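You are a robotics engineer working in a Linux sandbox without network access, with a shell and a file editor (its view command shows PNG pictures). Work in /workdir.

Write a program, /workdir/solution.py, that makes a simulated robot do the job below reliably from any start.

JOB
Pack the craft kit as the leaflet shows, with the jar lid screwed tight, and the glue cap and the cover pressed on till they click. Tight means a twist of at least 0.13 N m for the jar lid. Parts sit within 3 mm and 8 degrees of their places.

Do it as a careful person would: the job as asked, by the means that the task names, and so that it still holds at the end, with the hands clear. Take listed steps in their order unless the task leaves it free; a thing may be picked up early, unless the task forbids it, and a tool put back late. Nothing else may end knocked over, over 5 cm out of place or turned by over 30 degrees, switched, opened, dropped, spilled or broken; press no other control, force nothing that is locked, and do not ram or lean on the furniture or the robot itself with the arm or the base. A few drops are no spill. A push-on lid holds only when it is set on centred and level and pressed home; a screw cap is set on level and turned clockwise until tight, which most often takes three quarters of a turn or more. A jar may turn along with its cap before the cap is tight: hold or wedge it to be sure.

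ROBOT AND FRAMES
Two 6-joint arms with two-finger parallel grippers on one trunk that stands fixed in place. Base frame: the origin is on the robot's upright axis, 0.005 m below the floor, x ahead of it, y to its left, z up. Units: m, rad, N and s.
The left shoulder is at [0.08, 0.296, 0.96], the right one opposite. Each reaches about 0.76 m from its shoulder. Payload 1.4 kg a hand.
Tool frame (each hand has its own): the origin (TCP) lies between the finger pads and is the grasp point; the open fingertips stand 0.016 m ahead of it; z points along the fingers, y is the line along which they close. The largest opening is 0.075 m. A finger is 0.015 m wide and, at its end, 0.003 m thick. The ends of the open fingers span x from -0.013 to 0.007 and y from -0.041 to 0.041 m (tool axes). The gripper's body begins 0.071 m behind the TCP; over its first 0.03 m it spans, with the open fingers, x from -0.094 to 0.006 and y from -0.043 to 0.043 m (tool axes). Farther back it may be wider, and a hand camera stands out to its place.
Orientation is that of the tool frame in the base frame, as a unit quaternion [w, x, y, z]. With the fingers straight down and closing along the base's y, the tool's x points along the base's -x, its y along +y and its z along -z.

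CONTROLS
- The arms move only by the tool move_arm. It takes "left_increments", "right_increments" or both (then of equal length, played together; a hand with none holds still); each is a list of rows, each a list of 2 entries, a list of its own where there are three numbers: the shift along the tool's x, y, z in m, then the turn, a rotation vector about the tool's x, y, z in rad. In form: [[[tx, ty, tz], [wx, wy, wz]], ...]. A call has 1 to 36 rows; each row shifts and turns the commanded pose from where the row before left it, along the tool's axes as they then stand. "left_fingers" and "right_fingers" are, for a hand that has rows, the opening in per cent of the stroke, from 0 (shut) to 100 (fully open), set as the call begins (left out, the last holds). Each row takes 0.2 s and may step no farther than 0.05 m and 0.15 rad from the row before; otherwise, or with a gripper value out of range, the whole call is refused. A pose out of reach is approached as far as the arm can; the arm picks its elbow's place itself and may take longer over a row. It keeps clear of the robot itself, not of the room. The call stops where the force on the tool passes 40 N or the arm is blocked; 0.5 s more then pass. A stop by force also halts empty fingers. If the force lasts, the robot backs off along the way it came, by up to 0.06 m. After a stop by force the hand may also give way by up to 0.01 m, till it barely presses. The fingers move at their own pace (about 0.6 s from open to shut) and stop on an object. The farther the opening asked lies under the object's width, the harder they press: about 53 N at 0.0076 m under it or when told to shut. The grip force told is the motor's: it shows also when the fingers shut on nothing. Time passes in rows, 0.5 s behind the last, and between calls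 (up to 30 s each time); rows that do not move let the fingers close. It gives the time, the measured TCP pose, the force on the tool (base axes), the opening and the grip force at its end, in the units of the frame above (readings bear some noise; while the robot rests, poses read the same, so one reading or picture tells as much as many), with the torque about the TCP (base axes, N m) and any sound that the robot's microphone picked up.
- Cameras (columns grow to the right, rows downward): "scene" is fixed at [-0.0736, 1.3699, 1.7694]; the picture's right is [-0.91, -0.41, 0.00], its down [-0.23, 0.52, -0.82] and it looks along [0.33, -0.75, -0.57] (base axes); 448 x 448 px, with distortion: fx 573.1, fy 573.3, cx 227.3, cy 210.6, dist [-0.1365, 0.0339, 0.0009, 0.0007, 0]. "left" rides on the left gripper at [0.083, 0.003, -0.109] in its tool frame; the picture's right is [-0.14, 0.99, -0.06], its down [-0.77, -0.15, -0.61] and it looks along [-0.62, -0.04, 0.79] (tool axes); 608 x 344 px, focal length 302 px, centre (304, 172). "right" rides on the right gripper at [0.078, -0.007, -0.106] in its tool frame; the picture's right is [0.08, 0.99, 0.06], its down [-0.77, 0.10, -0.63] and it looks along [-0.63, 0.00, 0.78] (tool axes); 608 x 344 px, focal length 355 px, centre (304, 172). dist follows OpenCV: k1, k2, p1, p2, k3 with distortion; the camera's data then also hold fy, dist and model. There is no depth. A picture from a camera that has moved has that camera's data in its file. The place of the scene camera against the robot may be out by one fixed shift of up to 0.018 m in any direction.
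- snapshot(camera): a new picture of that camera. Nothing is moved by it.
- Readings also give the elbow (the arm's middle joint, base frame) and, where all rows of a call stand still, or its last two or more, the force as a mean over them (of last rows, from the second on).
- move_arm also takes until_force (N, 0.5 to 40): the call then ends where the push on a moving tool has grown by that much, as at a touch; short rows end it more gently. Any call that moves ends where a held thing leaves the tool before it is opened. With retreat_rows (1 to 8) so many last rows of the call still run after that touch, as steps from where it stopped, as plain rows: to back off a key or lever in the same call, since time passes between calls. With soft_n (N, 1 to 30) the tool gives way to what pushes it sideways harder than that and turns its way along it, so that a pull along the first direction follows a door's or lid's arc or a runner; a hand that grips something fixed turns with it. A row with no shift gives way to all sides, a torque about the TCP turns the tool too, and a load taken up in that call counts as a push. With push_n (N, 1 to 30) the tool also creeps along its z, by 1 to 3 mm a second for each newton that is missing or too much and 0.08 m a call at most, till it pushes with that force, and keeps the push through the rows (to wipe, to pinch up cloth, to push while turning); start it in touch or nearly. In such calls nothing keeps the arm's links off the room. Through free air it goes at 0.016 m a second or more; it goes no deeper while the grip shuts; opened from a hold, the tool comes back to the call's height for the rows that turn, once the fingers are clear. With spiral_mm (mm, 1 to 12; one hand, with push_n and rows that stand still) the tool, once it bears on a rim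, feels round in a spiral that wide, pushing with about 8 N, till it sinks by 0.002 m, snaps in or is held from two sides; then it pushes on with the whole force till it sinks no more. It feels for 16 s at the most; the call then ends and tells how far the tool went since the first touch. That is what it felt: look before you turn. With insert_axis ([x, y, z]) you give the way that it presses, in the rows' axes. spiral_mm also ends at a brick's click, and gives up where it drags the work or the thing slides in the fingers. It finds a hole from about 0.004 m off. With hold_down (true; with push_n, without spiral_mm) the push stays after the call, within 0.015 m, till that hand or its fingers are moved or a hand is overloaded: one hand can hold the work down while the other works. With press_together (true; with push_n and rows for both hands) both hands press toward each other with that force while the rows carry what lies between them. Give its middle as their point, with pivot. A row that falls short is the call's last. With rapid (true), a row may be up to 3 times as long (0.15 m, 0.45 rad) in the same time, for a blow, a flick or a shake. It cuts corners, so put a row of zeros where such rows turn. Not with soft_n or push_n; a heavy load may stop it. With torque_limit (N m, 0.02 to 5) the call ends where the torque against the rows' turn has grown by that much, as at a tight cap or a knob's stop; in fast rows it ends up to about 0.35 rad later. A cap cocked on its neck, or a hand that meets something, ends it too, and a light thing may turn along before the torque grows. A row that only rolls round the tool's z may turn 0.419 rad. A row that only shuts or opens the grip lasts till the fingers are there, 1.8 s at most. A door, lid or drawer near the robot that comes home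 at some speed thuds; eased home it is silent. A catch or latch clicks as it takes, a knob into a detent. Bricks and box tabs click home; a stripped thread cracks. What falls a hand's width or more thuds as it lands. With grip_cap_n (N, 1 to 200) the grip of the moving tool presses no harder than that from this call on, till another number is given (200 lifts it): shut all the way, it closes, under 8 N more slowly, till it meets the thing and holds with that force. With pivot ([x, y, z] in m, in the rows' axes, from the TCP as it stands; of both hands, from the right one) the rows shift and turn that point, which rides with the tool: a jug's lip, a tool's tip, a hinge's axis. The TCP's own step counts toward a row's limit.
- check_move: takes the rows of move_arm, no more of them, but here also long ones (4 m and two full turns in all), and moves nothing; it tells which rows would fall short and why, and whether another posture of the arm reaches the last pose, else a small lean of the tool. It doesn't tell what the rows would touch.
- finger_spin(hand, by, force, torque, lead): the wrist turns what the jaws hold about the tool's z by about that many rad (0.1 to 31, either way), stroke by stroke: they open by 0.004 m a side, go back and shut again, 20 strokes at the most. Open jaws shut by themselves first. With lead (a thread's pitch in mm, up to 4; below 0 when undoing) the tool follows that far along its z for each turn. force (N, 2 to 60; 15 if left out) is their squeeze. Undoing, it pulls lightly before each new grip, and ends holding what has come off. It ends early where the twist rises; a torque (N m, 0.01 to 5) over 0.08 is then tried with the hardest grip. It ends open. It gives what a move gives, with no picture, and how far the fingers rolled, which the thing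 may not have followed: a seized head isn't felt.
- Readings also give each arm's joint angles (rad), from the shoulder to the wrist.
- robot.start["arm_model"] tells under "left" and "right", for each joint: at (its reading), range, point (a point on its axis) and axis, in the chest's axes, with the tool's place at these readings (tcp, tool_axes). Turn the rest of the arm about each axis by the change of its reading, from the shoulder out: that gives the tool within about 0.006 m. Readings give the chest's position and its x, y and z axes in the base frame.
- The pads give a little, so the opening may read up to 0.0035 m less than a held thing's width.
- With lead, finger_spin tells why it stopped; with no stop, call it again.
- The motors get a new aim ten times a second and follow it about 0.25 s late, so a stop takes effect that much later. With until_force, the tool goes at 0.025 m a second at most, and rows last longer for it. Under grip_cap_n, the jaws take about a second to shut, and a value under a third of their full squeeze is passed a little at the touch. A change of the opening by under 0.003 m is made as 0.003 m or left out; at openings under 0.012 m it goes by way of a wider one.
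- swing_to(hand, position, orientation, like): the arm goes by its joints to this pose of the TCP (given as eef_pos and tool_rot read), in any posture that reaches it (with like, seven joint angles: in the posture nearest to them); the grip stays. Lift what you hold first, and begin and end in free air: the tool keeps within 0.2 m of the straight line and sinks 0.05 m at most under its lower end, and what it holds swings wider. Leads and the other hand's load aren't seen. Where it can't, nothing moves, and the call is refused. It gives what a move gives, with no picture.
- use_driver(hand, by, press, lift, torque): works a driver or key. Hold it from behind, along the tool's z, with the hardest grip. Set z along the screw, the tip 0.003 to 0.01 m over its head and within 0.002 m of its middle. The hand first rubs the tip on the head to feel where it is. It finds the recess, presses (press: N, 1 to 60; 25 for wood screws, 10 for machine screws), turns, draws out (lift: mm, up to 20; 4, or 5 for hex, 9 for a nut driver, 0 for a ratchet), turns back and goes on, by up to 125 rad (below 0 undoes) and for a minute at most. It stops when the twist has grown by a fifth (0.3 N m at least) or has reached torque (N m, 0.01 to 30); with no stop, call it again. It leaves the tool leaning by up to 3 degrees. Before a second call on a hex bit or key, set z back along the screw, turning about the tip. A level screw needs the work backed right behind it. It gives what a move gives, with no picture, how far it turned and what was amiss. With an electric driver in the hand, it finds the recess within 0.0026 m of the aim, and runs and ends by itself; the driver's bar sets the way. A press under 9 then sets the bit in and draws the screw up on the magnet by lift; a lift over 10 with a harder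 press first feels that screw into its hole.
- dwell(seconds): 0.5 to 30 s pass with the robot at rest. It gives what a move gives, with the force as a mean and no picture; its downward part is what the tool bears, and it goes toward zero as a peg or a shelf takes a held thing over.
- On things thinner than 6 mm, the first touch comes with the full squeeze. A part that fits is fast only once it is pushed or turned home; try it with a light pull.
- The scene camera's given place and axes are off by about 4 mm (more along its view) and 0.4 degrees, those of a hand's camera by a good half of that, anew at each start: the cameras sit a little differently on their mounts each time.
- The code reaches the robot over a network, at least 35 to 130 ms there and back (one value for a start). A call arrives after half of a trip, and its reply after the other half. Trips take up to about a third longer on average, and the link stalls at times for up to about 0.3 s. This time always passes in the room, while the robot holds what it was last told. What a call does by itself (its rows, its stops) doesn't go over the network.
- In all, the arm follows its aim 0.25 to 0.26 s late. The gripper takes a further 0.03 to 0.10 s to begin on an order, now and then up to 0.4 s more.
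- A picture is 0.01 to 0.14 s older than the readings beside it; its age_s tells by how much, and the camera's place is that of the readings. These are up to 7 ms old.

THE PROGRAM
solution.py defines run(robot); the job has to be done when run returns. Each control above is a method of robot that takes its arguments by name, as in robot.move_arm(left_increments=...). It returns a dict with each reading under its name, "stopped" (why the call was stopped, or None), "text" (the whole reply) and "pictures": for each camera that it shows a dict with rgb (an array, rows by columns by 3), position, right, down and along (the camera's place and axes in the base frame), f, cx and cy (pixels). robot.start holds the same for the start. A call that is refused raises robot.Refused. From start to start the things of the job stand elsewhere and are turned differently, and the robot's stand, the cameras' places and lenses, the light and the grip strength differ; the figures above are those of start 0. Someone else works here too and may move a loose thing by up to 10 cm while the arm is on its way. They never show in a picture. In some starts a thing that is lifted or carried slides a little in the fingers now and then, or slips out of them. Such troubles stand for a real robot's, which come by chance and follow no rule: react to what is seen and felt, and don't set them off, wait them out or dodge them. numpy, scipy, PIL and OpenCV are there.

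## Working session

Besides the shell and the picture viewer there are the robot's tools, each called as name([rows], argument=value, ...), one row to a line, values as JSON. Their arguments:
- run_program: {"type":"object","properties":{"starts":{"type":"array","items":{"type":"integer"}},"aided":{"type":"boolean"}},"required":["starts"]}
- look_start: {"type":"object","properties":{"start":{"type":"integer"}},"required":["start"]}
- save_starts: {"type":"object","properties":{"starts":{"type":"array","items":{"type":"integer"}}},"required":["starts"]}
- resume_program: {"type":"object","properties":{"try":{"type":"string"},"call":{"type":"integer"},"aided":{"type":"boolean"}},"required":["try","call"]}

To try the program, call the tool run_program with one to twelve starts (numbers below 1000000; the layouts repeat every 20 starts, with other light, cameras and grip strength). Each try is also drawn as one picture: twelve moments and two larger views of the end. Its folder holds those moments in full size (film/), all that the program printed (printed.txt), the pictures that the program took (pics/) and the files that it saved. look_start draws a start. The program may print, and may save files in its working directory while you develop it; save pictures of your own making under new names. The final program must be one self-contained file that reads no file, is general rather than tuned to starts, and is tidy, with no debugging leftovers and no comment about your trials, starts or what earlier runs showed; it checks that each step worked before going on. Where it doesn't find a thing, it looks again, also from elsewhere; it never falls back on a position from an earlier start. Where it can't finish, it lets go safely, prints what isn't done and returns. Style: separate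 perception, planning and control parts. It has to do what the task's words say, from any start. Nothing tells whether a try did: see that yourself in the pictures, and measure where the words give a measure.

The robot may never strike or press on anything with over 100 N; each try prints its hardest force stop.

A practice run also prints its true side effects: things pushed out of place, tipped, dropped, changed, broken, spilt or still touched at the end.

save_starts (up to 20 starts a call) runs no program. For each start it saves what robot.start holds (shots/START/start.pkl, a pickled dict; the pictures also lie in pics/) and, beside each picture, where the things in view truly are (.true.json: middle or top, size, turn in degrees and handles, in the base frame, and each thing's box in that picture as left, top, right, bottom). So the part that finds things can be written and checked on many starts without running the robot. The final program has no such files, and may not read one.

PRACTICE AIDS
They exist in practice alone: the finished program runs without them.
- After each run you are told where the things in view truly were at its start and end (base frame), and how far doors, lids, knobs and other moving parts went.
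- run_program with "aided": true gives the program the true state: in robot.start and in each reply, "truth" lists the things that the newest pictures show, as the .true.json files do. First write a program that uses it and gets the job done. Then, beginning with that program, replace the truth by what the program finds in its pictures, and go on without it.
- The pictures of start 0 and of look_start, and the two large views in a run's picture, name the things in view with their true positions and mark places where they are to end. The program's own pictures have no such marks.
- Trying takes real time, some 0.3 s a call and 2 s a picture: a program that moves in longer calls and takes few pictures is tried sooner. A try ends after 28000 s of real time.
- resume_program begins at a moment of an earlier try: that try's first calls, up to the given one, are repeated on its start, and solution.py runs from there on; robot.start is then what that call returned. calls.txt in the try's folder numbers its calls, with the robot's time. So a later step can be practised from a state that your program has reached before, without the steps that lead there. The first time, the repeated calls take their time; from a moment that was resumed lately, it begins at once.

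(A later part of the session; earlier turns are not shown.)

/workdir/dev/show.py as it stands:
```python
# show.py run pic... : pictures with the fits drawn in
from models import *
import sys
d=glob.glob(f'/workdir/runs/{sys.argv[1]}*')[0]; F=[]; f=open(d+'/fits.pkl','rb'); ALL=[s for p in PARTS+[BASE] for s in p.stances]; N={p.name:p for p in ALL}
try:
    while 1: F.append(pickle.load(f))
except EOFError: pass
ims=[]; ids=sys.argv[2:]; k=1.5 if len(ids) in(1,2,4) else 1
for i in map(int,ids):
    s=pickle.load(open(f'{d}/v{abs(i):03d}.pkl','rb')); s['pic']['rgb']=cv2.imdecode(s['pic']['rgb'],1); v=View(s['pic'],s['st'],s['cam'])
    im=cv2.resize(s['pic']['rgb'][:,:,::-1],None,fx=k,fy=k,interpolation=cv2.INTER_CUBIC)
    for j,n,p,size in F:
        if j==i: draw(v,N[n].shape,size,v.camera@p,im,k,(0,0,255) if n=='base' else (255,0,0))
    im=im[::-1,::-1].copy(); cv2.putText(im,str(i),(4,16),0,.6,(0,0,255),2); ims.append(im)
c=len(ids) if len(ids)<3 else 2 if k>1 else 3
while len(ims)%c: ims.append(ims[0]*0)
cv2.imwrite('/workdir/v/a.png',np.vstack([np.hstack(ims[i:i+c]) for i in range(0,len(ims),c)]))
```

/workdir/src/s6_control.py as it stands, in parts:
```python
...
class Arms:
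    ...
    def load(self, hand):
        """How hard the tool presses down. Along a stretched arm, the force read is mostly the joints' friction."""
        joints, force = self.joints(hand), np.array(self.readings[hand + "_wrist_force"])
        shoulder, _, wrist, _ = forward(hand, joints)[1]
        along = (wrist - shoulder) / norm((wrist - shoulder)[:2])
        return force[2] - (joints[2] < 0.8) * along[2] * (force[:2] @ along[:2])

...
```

```bash
cd /workdir && grep -n "^MOVE\|SETBACK\|CRASH" runs/059_start259/log.txt | cut -c1-170
```

```text
41:MOVE @39 sticker roll relay right lean7 w42 cost1.1 [295.2 118.4] [ 350. -200.] cpu50
104:MOVE @58 base slide left lean7 w22.6 cost0.0 [437.2 101.2] [377.2  41.2] cpu52
133:MOVE @72 orange chalk seat left lean0 w15 cost0.1 [365.8 265.5] [327.3 118.8] cpu53
199:MOVE @96 yellow chalk seat left lean14 w15 cost1.2 [416.3 509.8] [336.8  89.4] cpu56
254:MOVE @118 grey chalk seat right lean0 w15 cost0.0 [ 299.2 -130.2] [347.6  59.3] cpu57
372:MOVE @149 pink chalk seat left lean21 w15 cost0.5 [464.5 256.7] [357.5  28.6] cpu61
434:MOVE @175 stamp seat right lean0 w30 cost0.1 [ 323.1 -336.1] [357.1 -10.7] cpu63
519:MOVE @198 spool seat left lean27 w34 cost1.0 [579.2   6.7] [428.6  18.1] cpu66
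614:SETBACK lost sight of the spool or its seat
643:SETBACK the hand doesn't get to its place
680:MOVE @266 spool relay right lean44 w34 cost1.7 [586.3   0.7] [425. 225.] cpu85
760:MOVE @284 spool seat left lean27 w34 cost0.7 [423.1 226.6] [560.    1.5] cpu87
822:MOVE @308 sticker roll seat right lean21 w42 cost0.5 [ 348.  -202.1] [529.4 -49.1] cpu89
901:MOVE @341 cover relay right lean0 w16 cost1.6 [ 518.4 -220.7] [ 450. -250.] cpu92
937:MOVE @358 base slide right lean21 w42 cost0.1 [513.3  30.6] [393.3  30.6] cpu94
957:MOVE @369 glue cap relay left lean0 w17 cost7.1 [240.6 428.9] [375. 300.] cpu100
993:MOVE @388 glue cap relay left lean0 w17 cost7.0 [375.2 299.7] [375. 300.] cpu105
1029:MOVE @405 glue cap relay left lean0 w17 cost7.0 [374.7 300.7] [375. 300.] cpu111
1065:MOVE @422 glue cap relay left lean0 w17 cost7.0 [374.7 299.2] [375. 300.] cpu116
1102:MOVE @440 glue cap relay left lean0 w17 cost7.0 [374.5 301.1] [375. 300.] cpu121
1138:MOVE @457 glue cap relay left lean0 w17 cost7.0 [374.3 300.2] [375. 300.] cpu127
1173:MOVE @473 glue cap relay left lean0 w17 cost7.0 [374.4 300.3] [375. 300.] cpu133
1208:MOVE @489 glue cap relay left lean0 w17 cost7.0 [375.2 300.3] [375. 300.] cpu138
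1243:MOVE @505 glue cap relay left lean0 w17 cost7.0 [373.9 300.7] [375. 300.] cpu144
1278:MOVE @521 glue cap relay left lean0 w17 cost7.0 [373.4 300.5] [375. 300.] cpu150
1317:MOVE @540 glue cap relay left lean0 w17 cost7.0 [374.8 300.1] [375. 300.] cpu156
1353:MOVE @557 glue cap relay left lean0 w17 cost7.0 [374.2 299.3] [375. 300.] cpu162
1389:MOVE @574 glue cap relay left lean0 w17 cost7.0 [374.2 299.7] [375. 300.] cpu169
1425:MOVE @591 glue cap relay left lean0 w17 cost7.0 [374.  300.2] [375. 300.] cpu176
1460:MOVE @607 glue cap relay left lean0 w17 cost7.0 [373.7 299.7] [375. 300.] cpu183
1495:MOVE @623 glue cap relay left lean0 w17 cost7.0 [374.9 299.5] [375. 300.] cpu189
1531:MOVE @640 glue cap relay left lean0 w17 cost7.0 [374.6 300.8] [375. 300.] cpu195
1567:MOVE @657 glue cap relay left lean0 w17 cost7.0 [373.5 301. ] [375. 300.] cpu201
1603:MOVE @673 glue cap relay left lean0 w17 cost7.0 [375.1 299.3] [375. 300.] cpu207
1638:MOVE @689 glue cap relay left lean0 w17 cost7.0 [375.1 299.6] [375. 300.] cpu213
1673:MOVE @705 glue cap relay left lean0 w17 cost7.0 [375.1 300.2] [375. 300.] cpu219
1709:MOVE @722 glue cap relay left lean0 w17 cost7.0 [374.5 300. ] [375. 300.] cpu225
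1745:MOVE @739 glue cap relay left lean0 w17 cost7.0 [373.4 300.6] [375. 300.] cpu232
1782:MOVE @756 glue cap relay left lean0 w17 cost7.0 [374.6 299.5] [375. 300.] cpu238
1819:MOVE @774 glue cap relay left lean0 w17 cost7.0 [374.7 300.6] [375. 300.] cpu244
1854:MOVE @790 glue cap relay left lean0 w17 cost7.0 [373.8 300.7] [375. 300.] cpu250
1889:MOVE @806 glue cap relay left lean0 w17 cost7.0 [374.4 300.2] [375. 300.] cpu256
1925:MOVE @823 glue cap relay left lean0 w17 cost7.0 [373.9 300.2] [375. 300.] cpu262
```

```bash
cd /workdir && sed -n 264,310p src/s5_plan.py; cat dev/ctx; dev/ctx 059_start259 '519,682' 'spool|base' | cut -c1-190
```

```text
        return cost

    def blindness(self, hand, tools, base):
        """A cost for tool poses from which little of the base shows."""
        points = apply(base, spots(range(-110, 111, 20), range(-66, 67, 22), 17) * self.scene.size)
        seen = carried(np.linalg.inv(tools @ self.scene.calibration.mounts[hand]), points)
        share = (np.abs(seen[..., :2]) < FIELD_OF_VIEW * seen[..., 2:]).all(-1).mean(-1)
        return np.where(share > 0.05, 8 * np.maximum(0.2 - share, 0), np.inf)

    def options(self, hand, part, hold, pose, others, final=False):
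        """For each grasp: its least cost over the part's like-looking turns, and the pose so turned."""
        grasps, leans = self.grasps(hold)
        variants = pose @ frames(0, turns(2, np.arange(0, 6.28, part.period or np.pi / 12)))
        tools = variants[None] @ grasps[:, None]
        shifts = [self.standoff(part, hold, tools), UP * (0.075 if part is COVER and final else 0.028)]
        cost = self.effort(hand, tools, shifts, self.opening(hold) - 0.008 * final, part, pose, others,
                           reserve=0.3 if final else 0.15)
        if final:
            cost += self.blindness(hand, moved(tools, shifts[1]), pose @ frame(-part.seat * self.scene.size))
        most = {LID: 0, CAP: 0.25, COVER: 0.7}.get(part, 0.5) if final else np.inf
        lean_cost = np.where(np.abs(leans) > most, np.inf, (1.5 if final else 0.3) * leans**2 - np.minimum(leans, 0))
        lean_cost += 5 * np.maximum(leans - (0.5 if final else 0.86), 0)
        return cost.min(1) + lean_cost + hold.handicap * (1 if final else 0.25), variants[cost.argmin(1)]

    def _others(self, part, on_base=False):
        under = (BASE, CARRIER.get(part)) if on_base else ()
        return {other: pose for other, pose in self.scene.poses().items() if other is not part and other not in under}

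    def table_of(self, part, pose, final=False, others=None):
        """The options of each hand and hold for the part at this pose; final means that the pose is its seat."""
        others = self._others(part, self.scene.on_base(pose)) if others is None else others
        holds = [BY_THE_ROLL] if part is BASE and ROLL in self.scene.seated else part.holds
        return {(hand, hold): self.options(hand, part, hold, pose, others, final)
                for hand in HANDS for hold in holds if norm((pose[:3, 3] - ROOT[hand])[:2]) < 0.8}

    def link(self, part, picks, puts, final=False):
        """The cheapest move that two tables of options have in common, if any."""
        best = None
        for hand, hold in (key for key in picks if key in puts):
            cost = picks[hand, hold][0] + puts[hand, hold][0]
            k = cost.argmin()
            if cost[k] < (best.cost if best else np.inf):
                best = Move(cost[k], part, hand, hold, self.grasps(hold)[0][k], picks[hand, hold][1][k],
                            puts[hand, hold][1][k], "seat" if final else "slide" if part is BASE else "relay")
        return best

    def resting_places(self, part, base, keep_clear):
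#!/bin/bash
# ctx RUN_startN from,to [parts-regex to keep among fits]
sed -n "$2p" /workdir/runs/$1/log.txt | awk -v k="${3:-base}" '/^    fit/{if($0!~k)next; key=$2$3; if(key==last){n++; if(n>1)next}else n=0; last=key} / pic [0-9]+$/{next} /seated|dep /{next} 1' | sed -E 's/ +/ /g; s/stops so far: [0-9]+, the hardest at [0-9]+ N//; s/\{.until_force.: 22\}/uf/' | cut -c1-${W:-130}
MOVE @198 spool seat left lean27 w34 cost1.0 [579.2 6.7] [428.6 18.1] cpu66
 #199 move r n13 t299.1 [ 244.9 -271.9 1039.7] F [-0.1 0.4 -1.3] Mz -0.03 o 0.0196 
 #200 move l n15 t302.7 [565.4 15.6 818.9] F [ 0.6 -0.7 1.3] Mz -0.05 o 0.0486 
 fit 74 spool q0.67 c0.89 sh1.00 n171 [-1.9 -1.6 0.9 0. 0.1 -0. ]
 #202 move l n2 t303.9 [564.1 9.3 814.4] F [-7.2 4.6 0.4] Mz -0.04 o 0.0486 
 fit 75 spool q0.66 c0.84 sh1.00 n170 [ 0. -0.4 -0.1 0.1 0. -0. ]
 #204 move l n11 t306.8 [576.4 2.5 780.6] F [ 4.9 -1.8 -1.5] Mz 0.0 o 0.0486 uf 
 #205 move l n3 t307.9 [576.7 3.7 782.1] F [ 5.9 -3.7 -1. ] Mz 0.01 o 0.0486 uf 
 #206 move l n3 t309.9 [578.7 3.1 786.4] F [-6.1 3.4 -0.3] Mz 0.02 o 0.0315 {'grip_cap_n': 25} 
 fit 76 spool q0.66 c0.20 sh0.66 n114 [ 2.1 -0.8 3.2 -0. -0. -0. ]
 fit 76 spool q0.67 c0.20 sh0.66 n114 [-0.1 -0. 0.1 -0. -0. -0. ]
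 #208 move l n8 t312.2 [576.3 4.2 807.3] F [ 2.2 -1.8 -1.3] Mz -0.01 o 0.0315 
 fit 77 spool q0.69 c0.19 sh0.67 n114 [ 0. -0.1 -0.1 -0. -0. -0. ]
 fit 77 spool q0.70 c0.19 sh0.67 n114 [ 0. -0.1 -0. -0. -0.1 -0. ]
 #210 move l n11 t315.6 [428.8 19.8 841.9] F [ 4. -2.4 -0.9] Mz 0.03 o 0.0315 
 fit 78 base q0.76 c1.00 sh0.17 n186 [ 0.6 -2.7 0.4 -0.1 -0.1 -0.4]
 fit 78 spool q0.77 c0.24 sh0.66 n112 [-0.2 0.2 0.2 -0. -0. 0. ]
 fit 78 spool q0.77 c0.24 sh0.66 n112 [-0.2 0.2 0.2 -0. -0. 0. ]
 gauge [-0.5 3.3 43.9 0.1 0.1 -0. ] TRUE [-3.3 1.3] z[42.6 83.6] tilt0 yaw132.0
 #212 move l n7 t317.8 [428.9 15.4 824.5] F [-0.6 0.3 1. ] Mz -0.01 o 0.0315 uf 
 #213 move l n2 t318.9 [428.7 16.8 823.6] F [ 2.2 -1.8 -1.5] Mz -0.04 o 0.0315 uf 
 fit 79 base q0.77 c1.00 sh0.20 n207 [ 1. -1.2 0.5 -0.1 0.1 -0.2]
 fit 79 spool q0.76 c0.18 sh0.66 n112 [ 0. 0.1 0. 0. 0. -0. ]
 fit 79 spool q0.76 c0.18 sh0.66 n112 [-0. 0.1 0. 0. 0. -0. ]
 gauge [-1.4 -0.2 25.6 0. 0.2 -0. ] TRUE [ 0.1 -0.9] z[24.6 65.6] tilt0 yaw131.0
 #215 move l n2 t320.1 [431. 16.3 823.6] F [-0.2 0.3 -1.4] Mz 0.02 o 0.0315 uf 
 #216 move l n2 t321.0 [429.3 16.4 824.4] F [ 2.2 -0.9 -0.9] Mz -0.03 o 0.0315 uf 
 #217 move l n2 t322.0 [429.2 16.2 824.1] F [-2.2 2.2 -0.2] Mz 0.0 o 0.0315 uf 
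 #218 move l n2 t323.0 [429.6 16.8 824.1] F [-2.4 0.7 -0.5] Mz -0.01 o 0.0315 uf 
 fit 80 base q0.77 c1.00 sh0.20 n203 [ 0.7 -0.5 -0.2 -0. 0.1 -0.1]
 fit 80 spool q0.76 c0.19 sh0.66 n112 [-0. 0.1 0. 0. 0. -0. ]
 fit 80 spool q0.76 c0.19 sh0.66 n112 [-0. 0. 0. 0. 0. -0.]
 gauge [-0.4 -0.6 26.8 -0.1 -0.1 0. ] TRUE [ 1.4 -0.3] z[25.6 66.6] tilt0 yaw131.0
 #220 move l n7 t325.2 [430.2 17.8 818.6] F [-3.1 2.3 5.6] Mz 0.04 o 0.0315 
 fit 81 base q0.76 c1.00 sh0.21 n214 [ 0.9 0.5 -1.3 0. 0.1 0. ]
 fit 81 spool q0.76 c0.18 sh0.66 n112 [-0. -0. -0. 0. 0. -0.]
 fit 81 spool q0.75 c0.18 sh0.66 n112 [-0. -0. -0. 0. 0. -0.]
 gaugeS [-0.3 -0.5 22.5 0. -0. -0. ] TRUE [ 0.5 -0. ] z[21.6 61.6] tilt0 yaw131.0
 #222 move l n12 t328.4 [439.3 9.5 802.6] F [-3.4 3.1 14.2] Mz -0.03 o 0.0318 
 fit 82 base q0.73 c1.00 sh0.23 n230 [ 8.1 -7.2 -2.4 0.2 0.3 -0.2]
 fit 82 spool q0.47 c0.42 sh0.68 n114 [-0.1 0.3 -0.5 0.2 0.2 0. ]
 fit 82 spool q0.57 c0.41 sh0.68 n115 [-0.2 0.5 -0.8 1.2 1.4 0. ]
 gaugeS [-1.5 1.8 9.1 4.1 4.5 0. ] TRUE [0.8 0.9] z[ 5.6 50.6] tilt6 yaw132.0
 #224 move l n5 t330.4 [441.4 7.2 805.7] F [-3.8 4. 0.4] Mz 0.02 o 0.0318 
 #225 move l n5 t331.9 [441.6 7.6 803.9] F [1. 0.4 3.5] Mz -0.01 o 0.0318 
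 #226 move l n7 t333.9 [439.2 10.5 822.6] F [-0.7 -0.9 -4.7] Mz 0.04 o 0.0318 
 fit 83 base q0.26 c1.00 sh0.18 n187 [ 4.7 -0.3 3.3 0.4 -0.5 -3.5]
 fit 83 base q0.36 c1.00 sh0.23 n237 [ 1.9 -2.3 11.8 0. -0.6 0.4]
SETBACK lost sight of the spool or its seat
 #228 move l n7 t336.4 [439.5 11.2 852.5] F [-0.9 -0.5 -4.8] Mz 0.0 o 0.0315 
 #229 move l n10 t339.0 [580.6 3.7 810.6] F [-0.8 0.4 0.9] Mz -0.02 o 0.0315 
 fit 84 spool q0.40 c0.16 sh0.67 n114 [-1. -0. 1.2 -0. -0. 0. ]
 fit 84 spool q0.41 c0.16 sh0.67 n114 [-0.4 -0.3 1. -0.3 -0.8 0. ]
 #231 move l n8 t341.9 [584.6 2.8 796.5] F [-8.1 4. 8.5] Mz 0.01 o 0.0315 uf 
SETBACK the hand doesn't get to its place
 #232 move l n2 t343.0 [582. 4.2 791.3] F [-1.7 0.4 1. ] Mz -0.02 o 0.0476 
 #233 move l n8 t345.2 [580.2 5.7 827.1] F [-0.4 0.3 -1.3] Mz -0.03 o 0.0476 
 #234 move l n15 t348.8 [311.1 267.4 977.7] F [-0.9 -0.5 -2. ] Mz -0.01 o 0.0035 
 #236 move l n8 t351.1 [222.3 221.3 976.7] F [ 1.4 -0.4 -0.2] Mz 0.02 o 0.0035 
 #238 move l n12 t354.2 [317.6 201.8 977.5] F [-0.8 0.4 -0.6] Mz -0.01 o 0.0035 
 #240 move l n9 t356.6 [382.6 233.3 976.2] F [-2.2 -0.3 -0.5] Mz -0.05 o 0.0035 
 #242 move l n7 t358.7 [457.3 170.6 977. ] F [-3.4 2.1 -2.3] Mz -0.03 o 0.0035 
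 #244 move l n9 t361.2 [407.7 -25.2 979.9] F [-4.1 2.9 -1.9] Mz 0.03 o 0.0035 
 #246 move l n9 t363.7 [458.2 172.1 978.2] F [ 4. -1.5 1. ] Mz -0.01 o 0.0035 
 #248 move l n12 t366.8 [380.8 11. 946.5] F [-3.7 2.4 -0.8] Mz 0.0 o 0.0035 
 #250 move l n12 t369.8 [ 242.9 272.8 1039.9] F [-1.5 -1.1 -1. ] Mz 0.02 o 0.0196 
 #251 move r n8 t372.0 [ 309.8 -268.7 976.6] F [-0.3 0.2 0. ] Mz 0.01 o 0.0046 
 #253 move r n8 t374.3 [ 222.4 -221. 975.3] F [ 1.7 -0.1 0.4] Mz 0.02 o 0.0046 
 #255 move r n11 t377.2 [ 319.4 -200.1 980.1] F [-0.3 0.4 -0.2] Mz 0.01 o 0.0046 
 #257 move r n9 t379.9 [ 381.7 -234.1 975.5] F [-0.5 1. -0.3] Mz 0.03 o 0.0046 
 #259 move r n7 t381.9 [ 458.6 -171.5 975.3] F [-3.3 -1.7 -1.1] Mz 0.01 o 0.0046 
 #261 move r n9 t384.4 [407. 27.3 980.4] F [-3. -2.5 -0.5] Mz 0.0 o 0.0046 
 #263 move r n9 t386.9 [ 459.2 -173.2 977.7] F [3.4 1. 1.1] Mz -0.04 o 0.0046 
 #265 move r n12 t390.0 [380. -12. 947.3] F [-3.3 -3.2 -2. ] Mz -0.01 o 0.0046 
 FIND {'spool': [586.0, 1.0], 'lying spool': None}
MOVE @266 spool relay right lean44 w34 cost1.7 [586.3 0.7] [425. 225.] cpu85
 #267 move r n10 t407.3 [557.7 0.1 840.9] F [0.7 0.9 0.8] Mz 0.03 o 0.0479 
```

```bash
cd /workdir && dev/ctx 059_start259 '822,995' 'base' | cut -c1-150; cat dev/hooks.py | head -120
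```

```text
MOVE @308 sticker roll seat right lean21 w42 cost0.5 [ 348. -202.1] [529.4 -49.1] cpu89
 #309 move l n15 t469.6 [ 243.9 270.3 1041.7] F [ 1.1 -1.4 -0.3] Mz 0.0 o 0.0217 
 #310 move r n11 t472.4 [ 344. -201.4 795.8] F [-0.7 -0.9 1.6] Mz -0.05 o 0.0556 
 fit 116 base q0.62 c1.00 sh0.39 n382 [0.8 3.3 0.1 0. 0. 0.2]
 #312 move r n2 t473.5 [ 344.1 -198.6 790.2] F [-0.8 -1.5 1.7] Mz 0.02 o 0.0556 
 fit 117 base q0.60 c1.00 sh0.38 n379 [ 0.8 2.3 0.4 0. -0.2 0.4]
 #314 move r n9 t476.2 [ 351.4 -195.5 766. ] F [-2.3 -1.6 0.4] Mz -0.01 o 0.0556 uf 
 #315 move r n3 t478.1 [ 352.3 -194.3 766.6] F [ 1.2 0.6 -0.6] Mz 0.0 o 0.0392 {'grip_cap_n': 25} 
 #317 move r n2 t479.4 [ 352.4 -194.5 766.6] F [ 0.4 -0.7 -0.5] Mz -0.02 o 0.0553 
 #318 move r n3 t480.6 [ 349. -195.4 767.5] F [-0.1 0.3 -1.1] Mz 0.01 o 0.0553 uf 
 #319 move r n3 t482.5 [ 349.3 -196. 768.3] F [0.5 0.1 0.7] Mz -0.01 o 0.0392 {'grip_cap_n': 25} 
 #321 move r n8 t484.8 [ 349.5 -195.7 793.8] F [ 1.9 0.1 -2.2] Mz 0.02 o 0.0392 
 #323 move r n17 t488.9 [526.2 -36.3 819. ] F [0.6 0.5 1.1] Mz 0.0 o 0.0392 
 fit 121 base q0.63 c1.00 sh0.34 n392 [ 0.8 0.2 -1.4 -0.5 -0.4 -0.2]
 gauge [-2.7 -1.6 31.7 0.3 0.5 -0. ] TRUE [ 1.4 -2.6] z[31.6 51.6] tilt0 yaw123.0
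 #325 move r n7 t491.1 [528. -34.6 801. ] F [-3.3 -1.7 1.2] Mz 0.03 o 0.0392 uf 
 #326 move r n2 t492.1 [529. -33.4 800.4] F [ 7.8 5.6 -1.8] Mz 0.01 o 0.0392 uf 
 #327 move r n2 t493.1 [529. -34.9 801.3] F [ 6.3 3.5 -0.3] Mz -0.01 o 0.0392 uf 
 fit 122 base q0.60 c1.00 sh0.35 n395 [ 1.8 -0.7 -0.1 -0.2 -0.5 -0. ]
 gauge [-1.2 0.1 13.3 -0.3 0.1 -0. ] TRUE [-0.1 -0.2] z[12.6 32.6] tilt1 yaw123.0
 #329 move r n2 t494.7 [531.3 -33.4 805.1] F [ 4.5 3.2 -0.1] Mz 0.01 o 0.0392 uf 
 #330 move r n2 t495.6 [529.5 -35.5 800.9] F [-0.1 -0.7 -1.2] Mz 0.02 o 0.0392 uf 
 #331 move r n2 t496.6 [529.5 -35.2 801.2] F [ 1.5 1.2 -0.4] Mz -0.01 o 0.0392 uf 
 #332 move r n2 t497.6 [529.5 -35.2 801.2] F [ 1.4 1.2 -2.4] Mz -0.04 o 0.0392 uf 
 fit 123 base q0.59 c1.00 sh0.35 n399 [ 2.3 -1.7 -0.3 -0.3 -0.5 -0. ]
 gauge [-1.5 1. 13.3 0. 0.1 0. ] TRUE [-1. -0.] z[12.6 32.6] tilt1 yaw123.0
 #334 move r n2 t498.8 [533.1 -36.4 804.9] F [-5. -3.3 0. ] Mz 0.0 o 0.0392 uf 
 #335 move r n2 t499.7 [530.7 -36.9 802.2] F [-4.6 -3.4 -0.1] Mz 0.0 o 0.0392 uf 
 fit 124 base q0.59 c1.00 sh0.33 n373 [ 1.2 -1.5 -1.6 -0.4 -0.4 -0.1]
 gauge [ 0.5 -0.8 15.4 -0.1 0.2 -0. ] TRUE [0.4 1.7] z[14.6 34.6] tilt1 yaw123.0
 #337 move r n10 t502.5 [530.2 -35.3 786.9] F [-1.9 -0.1 4.2] Mz 0.01 o 0.0392 
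 fit 125 base q0.60 c1.00 sh0.36 n403 [ 0.5 -0.3 -2. -0.3 -0.3 0.2]
 gaugeS [ 0.7 -0.5 0.5 0.1 -0.4 0. ] TRUE [0.4 0.3] z[-0.4 19.6] tilt1 yaw122.0
 #339 move r n2 t503.9 [530.5 -35.4 785.9] F [0.7 0.8 1.8] Mz 0.01 o 0.05 
 #340 move r n8 t506.1 [522.7 -33.5 815.4] F [ 0.4 -0.2 -1.7] Mz 0.02 o 0.05 
 fit 126 base q0.60 c1.00 sh0.42 n496 [ 0.3 0.6 0.3 -0.1 -0.2 0.1]
 DONE sticker roll TRUE [0.4 0.3] z[-0.4 18.6] tilt0 yaw122.0
MOVE @341 cover relay right lean0 w16 cost1.6 [ 518.4 -220.7] [ 450. -250.] cpu92
 #342 move r n18 t511.2 [ 523. -217.7 875.8] F [-5.1 -2.2 -1.6] Mz 0.0 o 0.0311 
 fit 127 base q0.57 c1.00 sh0.16 n192 [ 0.3 -0.5 -0.5 0.2 0. 0. ]
 #344 move r n2 t512.4 [ 524.7 -218.6 867. ] F [-2.7 -0.4 -0.1] Mz -0.01 o 0.0311 
 fit 128 base q0.55 c1.00 sh0.15 n174 [ 0.6 -1.4 -0.4 0.1 0.1 -0.1]
 fit 128 base q0.55 c1.00 sh0.15 n174 [ 0.5 -1.5 -0.4 0.1 0.1 -0.2]
 #346 move r n9 t515.4 [ 525.2 -218.7 843.2] F [0.5 0.2 1.3] Mz -0.01 o 0.0311 uf 
 #347 move r n3 t517.1 [ 526.2 -218.8 842.6] F [2.7 0.7 2.2] Mz -0.08 o 0.015 {'grip_cap_n': 45} 
 #349 move r n8 t519.4 [ 526. -219. 866.9] F [-0.5 -1.4 -2.7] Mz -0.02 o 0.015 
 #351 move r n12 t522.6 [ 455.3 -245.9 866.8] F [-0.6 0.9 -1.5] Mz 0.0 o 0.015 
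 fit 131 base q0.72 c1.00 sh0.75 n898 [-0.1 -0.7 -0.6 0. 0.1 -0. ]
 #353 move r n8 t525.0 [ 454.7 -245.2 846.7] F [-0.8 -0.1 0.3] Mz -0.01 o 0.015 uf 
 #354 move r n6 t526.8 [ 454.9 -246.6 840.5] F [5.1 1. 5.3] Mz 0.02 o 0.015 
 #355 move r n5 t528.4 [ 454.9 -246.6 840.7] F [6.4 1. 3.6] Mz 0.05 o 0.015 
 #356 move r n2 t529.5 [ 454.6 -246.9 840.3] F [-3.2 0.4 0.2] Mz -0.01 o 0.0311 
 #357 move r n8 t531.7 [ 455.5 -246.3 870.8] F [ 0.4 1.1 -1. ] Mz 0.02 o 0.0311 
 fit 132 base q0.74 c1.00 sh0.71 n858 [-0.3 0.3 -0.1 0. 0. 0. ]
MOVE @358 base slide right lean21 w42 cost0.1 [513.3 30.6] [393.3 30.6] cpu94
 #359 move r n12 t535.4 [522.5 -39.4 812.8] F [0.7 0.7 0.8] Mz 0.02 o 0.056 
 fit 133 base q0.69 c1.00 sh0.65 n775 [-0.3 0.8 -0.6 -0.2 0.1 -0.2]
 #361 move r n2 t536.7 [526.7 -39.3 801.9] F [-3.8 -2.6 -0.3] Mz 0.07 o 0.056 
 fit 134 base q0.69 c1.00 sh0.62 n717 [ 1.3 -1.1 -0.5 -0.1 0.1 -0.2]
 #363 move r n8 t539.1 [532.6 -40.8 784.8] F [-5.5 -2.2 0.3] Mz -0.04 o 0.056 uf 
 #364 move r n3 t540.2 [532.3 -38.9 786.4] F [-5.4 -2.7 0.4] Mz -0.03 o 0.056 uf 
 #365 move r n3 t542.2 [531. -38.9 784.5] F [-0.3 -0.7 0.3] Mz -0.01 o 0.0388 {'grip_cap_n': 45} 
 #366 move r n19 t546.6 [413.5 -37.6 790.7] F [ 3.3 1.5 -1.4] Mz 0.03 o 0.0388 
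 #367 move r n2 t547.7 [412.7 -38.1 790.2] F [ 3.4 0.9 -0.8] Mz 0.02 o 0.0556 
 #368 move r n8 t550.0 [405.6 -40.9 811.9] F [ 0.5 0.3 -1.9] Mz -0.01 o 0.0556 
 fit 135 base q0.28 c1.00 sh0.65 n779 [ 1.6 0.2 3.8 0.3 0. -3.5]
 fit 135 base q0.28 c1.00 sh0.65 n783 [ 1.8 0.3 3.7 0.3 -0. -3.5]
MOVE @369 glue cap relay left lean0 w17 cost7.1 [240.6 428.9] [375. 300.] cpu100
 #370 move r n13 t558.6 [ 245.1 -271.6 1041.7] F [ 0.2 0.2 -1.1] Mz -0.05 o 0.0199 
 #371 move l n11 t561.4 [235.4 436.8 794.8] F [ 1.7 -0.2 1.4] Mz 0.05 o 0.0315 
 #373 move l n2 t562.5 [235.4 432.7 787.1] F [0.1 0.1 1.9] Mz 0.04 o 0.0315 
 #375 move l n9 t565.0 [238.2 432.4 766.4] F [-1. 0.8 1. ] Mz -0.06 o 0.0315 uf 
 #376 move l n3 t566.2 [237.1 432.5 765.9] F [ 2.2 1.3 -0.9] Mz 0.03 o 0.0315 uf 
 #377 move l n3 t568.1 [237.9 433.1 766.3] F [-0.5 -0.1 0.1] Mz 0.0 o 0.0154 {'grip_cap_n': 25} 
 #379 move l n8 t570.4 [237.1 432.1 791.8] F [ 0.6 0. -2. ] Mz -0.03 o 0.0154 
 #381 move l n14 t573.9 [376.1 305. 791.1] F [-0.1 0.9 1.5] Mz 0.0 o 0.0154 
 #383 move l n7 t576.0 [374.4 302. 772.4] F [-2.2 1. 2.3] Mz -0.01 o 0.0154 uf 
 #384 move l n2 t576.9 [375.1 303.9 771.8] F [ 0.9 -0.7 -0.2] Mz 0.03 o 0.0154 uf 
 #385 move l n6 t578.7 [376.1 302.9 765.4] F [0.3 0.4 1.4] Mz -0.04 o 0.0154 
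 #386 move l n2 t579.9 [376. 302.7 765. ] F [0.1 0.3 0.2] Mz 0.01 o 0.0315 
 #387 move l n8 t582.0 [376.8 302.8 794.8] F [ 0.3 -1.1 -1.5] Mz 0.03 o 0.0315 
MOVE @388 glue cap relay left lean0 w17 cost7.0 [375.2 299.7] [375. 300.] cpu105
 #389 move l n6 t589.1 [375.1 303.3 794.4] F [-0.6 0.6 1.2] Mz 0.01 o 0.0315 
# dev only: logs to log.txt, keeps views (views.pkl) and planner states (state_CALL.pkl)
import pickle,time,traceback
np.set_printoptions(suppress=True,precision=1,linewidth=220)
_H=dict(n=0,pic=0,f=None,depth=0)
def LOG(*a):
    if _H['f'] is None: _H['f']=open('log.txt','w',buffering=1)
    print(*a,file=_H['f'])
def TW(a,b): return twist_between(a,b)*([1000]*3+[57.3]*3)
class _R:
    def __init__(s,r): s.r=r; s.start=r.start; s.Refused=r.Refused
    def __getattr__(s,name):
        def f(**kw):
            _H['n']+=1; r=getattr(s.r,name)(**kw)
            if name=='snapshot':
                _H['pic']+=1; _H['last']=r; LOG(f"  #{_H['n']} pic {_H['pic']}"); return r
            h=kw.get('hand') or ('left' if 'left_increments' in kw else 'right')
            ex=' | '.join(l for l in r['text'].split('\n') if not l.startswith(('time','left_','right_','chest','left joints allow','right joints allow','head')))
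            o={k:v for k,v in kw.items() if not k.endswith(('increments','axis','fingers'))}
            LOG(f"  {'!' if ex else ''}#{_H['n']} {name[:4]} {h[0]} n{len(kw.get(h+'_increments',[]))} t{r.get('time')}",np.array(r[h+'_eef_pos'])*1000,'F',np.array(r[h+'_wrist_force']),'Mz',r[h+'_moment'][2],'o',r[h+'_opening'],o or '',ex)
            return r
        return f
def _wrap(cls,name,after=None,before=None):
    g=getattr(cls,name)
    def f(s,*a,**k):
        if before: before(s,*a,**k)
        r=g(s,*a,**k)
        if after: after(s,r,*a,**k)
        return r
    setattr(cls,name,f)
def _look(s,v,h):
    v.id=_H['pic']; pic=dict(_H['last']['pictures'][h]); pic['rgb']=cv2.imencode('.png',pic['rgb'])[1]
    pickle.dump(dict(pic=pic,st={k:x for k,x in s.readings.items() if k not in('pictures','truth','text')},cam=h,truth=_H['last'].get('truth'),state=_state(_H['P'])),open(f'v{v.id:03d}.pkl','wb'))
_wrap(Arms,'look',_look)
def _f0(s,h,path,*a,**k): _H['f0']=(h,s.joints(h),path[-1].copy(),s.slack[h].copy(),_H['n'])
def _f1(s,r,h,*a,**k): pickle.dump((*_H['f0'],s.slack[h].copy(),s.joints(h),s.push,s.load(h),k.get('rest',1)),open('follow.pkl','ab'))
_wrap(Arms,'follow',_f1,_f0)
ALL=[s for p in PARTS+[BASE] for s in p.stances]
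_SH={id(p.shape):p.name for p in ALL[::-1]}
def _fit(s,r,*a,**k):
    sh=s.shape.members[0][0] if isinstance(s.shape,Group) else s.shape
    if _H['depth'] or not s.count or id(sh) not in _SH: return
    LOG(f"    fit {s.view.id} {_SH[id(sh)]} q{s.quality:.2f} c{getattr(s,'colours',1):.2f} sh{s.share:.2f} n{s.count}",TW(s.guess,s.pose))
    pickle.dump((s.view.id,_SH[id(sh)],inverse(s.view.camera)@s.pose,s.size),open('fits.pkl','ab'))
_wrap(Sighting,'__init__',_fit); _wrap(Fit,'__init__',lambda s,r,*a,**k:type(s) is Fit and _fit(s,r))
def _in(s,*a,**k): _H['depth']+=1
def _out(s,r,*a,**k):
    _H['depth']-=1
    if len(a)>1: LOG(' FIND',{p.name:(s.loose[p][:2,3]*1000).round().tolist() if p in s.loose else None for p in a[1]})
_wrap(Scene,'find_parts',_out,_in); _wrap(Scene,'find_base',_out,_in)
def _state(P):
    sc=P.scene; C=sc.calibration
    return dict(state=C.state.copy(),cov=C.covariance.copy(),mounts=C.mounts,tt=dict(C.table_colours),loose={p.name:x for p,x in sc.loose.items()},seated={p.name:x for p,x in sc.seated.items()},held=sc.held and sc.held.name,in_hand=sc.in_hand,fast=[p.name for p in sc.fast],foot=P.space.footprints,working=P.working)
def _ex(s,m):
    pickle.dump(_state(s),open(f"state_{_H['n']}.pkl",'wb'))
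    LOG(f"MOVE @{_H['n']} {m.part.name} {m.kind} {m.hand} lean{np.arccos(min(1,-m.grasp[2,2]))*57:.0f} w{m.hold and m.hold.width} cost{m.cost:.1f}",m.start[:2,3]*1000,m.goal[:2,3]*1000,f'cpu{time.process_time():.0f}')
_wrap(Packer,'execute',before=_ex)
_TN={STAMP:'stamp block',SPOOL:'yarn spool',ROLL:'sticker roll',BOTTLE:'glue bottle',JAR:'glitter jar',CAP:'bottle cap',LID:'jar lid',COVER:'kit cover',BASE:'kit base'}
def TRUE(part):
    T=_H['last'].get('truth') or []; b=[t for t in T if t['name']=='kit base']; ts=[t for t in T if t['name']==_TN.get(part,'chalk pastel')]
    if not b or not ts: return ''
    b=b[0]; R=rot(UP*np.radians(b['yaw'])); k=b['size'][0]/0.24
    d,t=min(((((np.array(t['centre'])-b['centre'])@R*1000-part.seat*k)[:2],t) for t in ts),key=lambda x:norm(x[0]))
    return f"TRUE {d} z{(np.array(t['foot_top_z'])-b['foot_top_z'][0])*1000-part.seat[2]*k} tilt{t['tilt']} yaw{t['yaw']-b['yaw']}"
_wrap(Packer,'gauge',lambda s,r,m,**a:LOG(' gauge'+'S'*len(a),TW(r[2],r[1]),TRUE(m.part)))
_wrap(Packer,'execute',lambda s,r,m:m.kind in('seat','screw','press') and LOG(' DONE',m.part.name,TRUE(m.part),*([round(s.screwed,1),LID in s.scene.fast]*(m.kind=='screw'))))
_wrap(Scene,'observe_seated',lambda s,r,v,p,b:LOG(' seated' if r else ' DOUBT',p.name,r,TRUE(p)))
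_wrap(Scene,'fingertips_over',lambda s,r,*a:LOG(f' gauge tips {r*1000:.1f}'))
_wrap(Fit,'departure',lambda s,r:LOG(f'    dep {r:.2f}'))
_si=Setback.__init__
def _sb(s,*a): LOG('SETBACK' if 'torque grew' not in a[0] else ' torque',*a); _si(s,*a)
Setback.__init__=_sb
def restore(P,st):
    N={p.name:p for p in ALL}; C=P.calibration; sc=P.scene
    C.state,C.covariance,C.mounts=st['state'].copy(),st['cov'].copy(),st['mounts']; sc.loose={N[n]:x for n,x in st['loose'].items()}; sc.seated={N[n]:(st['seated'][n] if isinstance(st['seated'],dict) else N[n].seat) for n in st['seated']}; sc.base_found=True
    C.table_colours={h:(t if t[0]>5 else (np.exp(t[2])-8)*np.exp([t[0],0,t[1]])/np.exp([t[0],0,t[1]]).mean()) for h,t in (st.get('tt') or dict.fromkeys(HANDS,np.array([0.07,-0.18,5.0]))).items()}
    sc.fast={N[n] for n in st.get('fast',['glue cap'])}; sc.held=N.get(st['held']); sc.in_hand=st['in_hand']; P.space.footprints=st['foot']; P.space.learn(); P.working=st['working']
def MAIN(P): P.pack()
def run(robot):
    _H.update(n=0,pic=0,f=None,depth=0); P=_H['P']=Packer(_R(robot))
    try: MAIN(P)
    except Exception: LOG('CRASH',traceback.format_exc()); print(traceback.format_exc()[-400:])
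    LOG('END',[p.name for p in P.scene.undone()],f'cpu{time.process_time():.0f}')
```

```bash
cd /workdir && ls runs/059_start259 | head -60; ls runs/059_start259/film | head -20
```

```text
calls.txt
film
film.png
fits.pkl
follow.pkl
log.txt
pics
printed.txt
solution.py
state_118.pkl
state_149.pkl
state_175.pkl
state_198.pkl
state_266.pkl
state_284.pkl
state_308.pkl
state_341.pkl
state_358.pkl
state_369.pkl
state_388.pkl
state_39.pkl
state_405.pkl
state_422.pkl
state_440.pkl
state_457.pkl
state_473.pkl
state_489.pkl
state_505.pkl
state_521.pkl
state_540.pkl
state_557.pkl
state_574.pkl
state_58.pkl
state_591.pkl
state_607.pkl
state_623.pkl
state_640.pkl
state_657.pkl
state_673.pkl
state_689.pkl
state_705.pkl
state_72.pkl
state_722.pkl
state_739.pkl
state_756.pkl
state_774.pkl
state_790.pkl
state_806.pkl
state_823.pkl
state_96.pkl
v001.pkl
v002.pkl
v003.pkl
v004.pkl
v005.pkl
v006.pkl
v007.pkl
v008.pkl
v009.pkl
v010.pkl
00_0s.png
01_39s.png
02_102s.png
03_148s.png
04_215s.png
05_299s.png
06_431s.png
07_593s.png
08_817s.png
09_957s.png
10_1120s.png
11_1277s.png
```

```bash
cd /workdir/dev && python show.py 059_start259 81 82 83 84 134 135 && python - <<'E'
import pickle
for k in (134,135,136):
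    d=pickle.load(open(f'/workdir/runs/059_start259/v{k:03d}.pkl','rb'))
    print(k,[(t['name'],t['centre'],t['yaw'],t['tilt'],t['foot_top_z']) for t in d['truth'] or [] if t['name'] in('kit base','sticker roll')])
E
```

```text
134 [('kit base', [0.518, 0.034, 0.765], -76.0, 0, [0.745, 0.784]), ('sticker roll', [0.537, -0.045, 0.771], 46.0, 0, [0.761, 0.78])]
135 [('kit base', [0.444, 0.032, 0.765], -106.0, 0, [0.745, 0.784]), ('sticker roll', [0.42, -0.045, 0.771], 45.0, 0, [0.761, 0.78])]
136 [('kit base', [0.444, 0.032, 0.765], -106.0, 0, [0.745, 0.784]), ('sticker roll', [0.42, -0.045, 0.771], 45.0, 0, [0.761, 0.78])]
```

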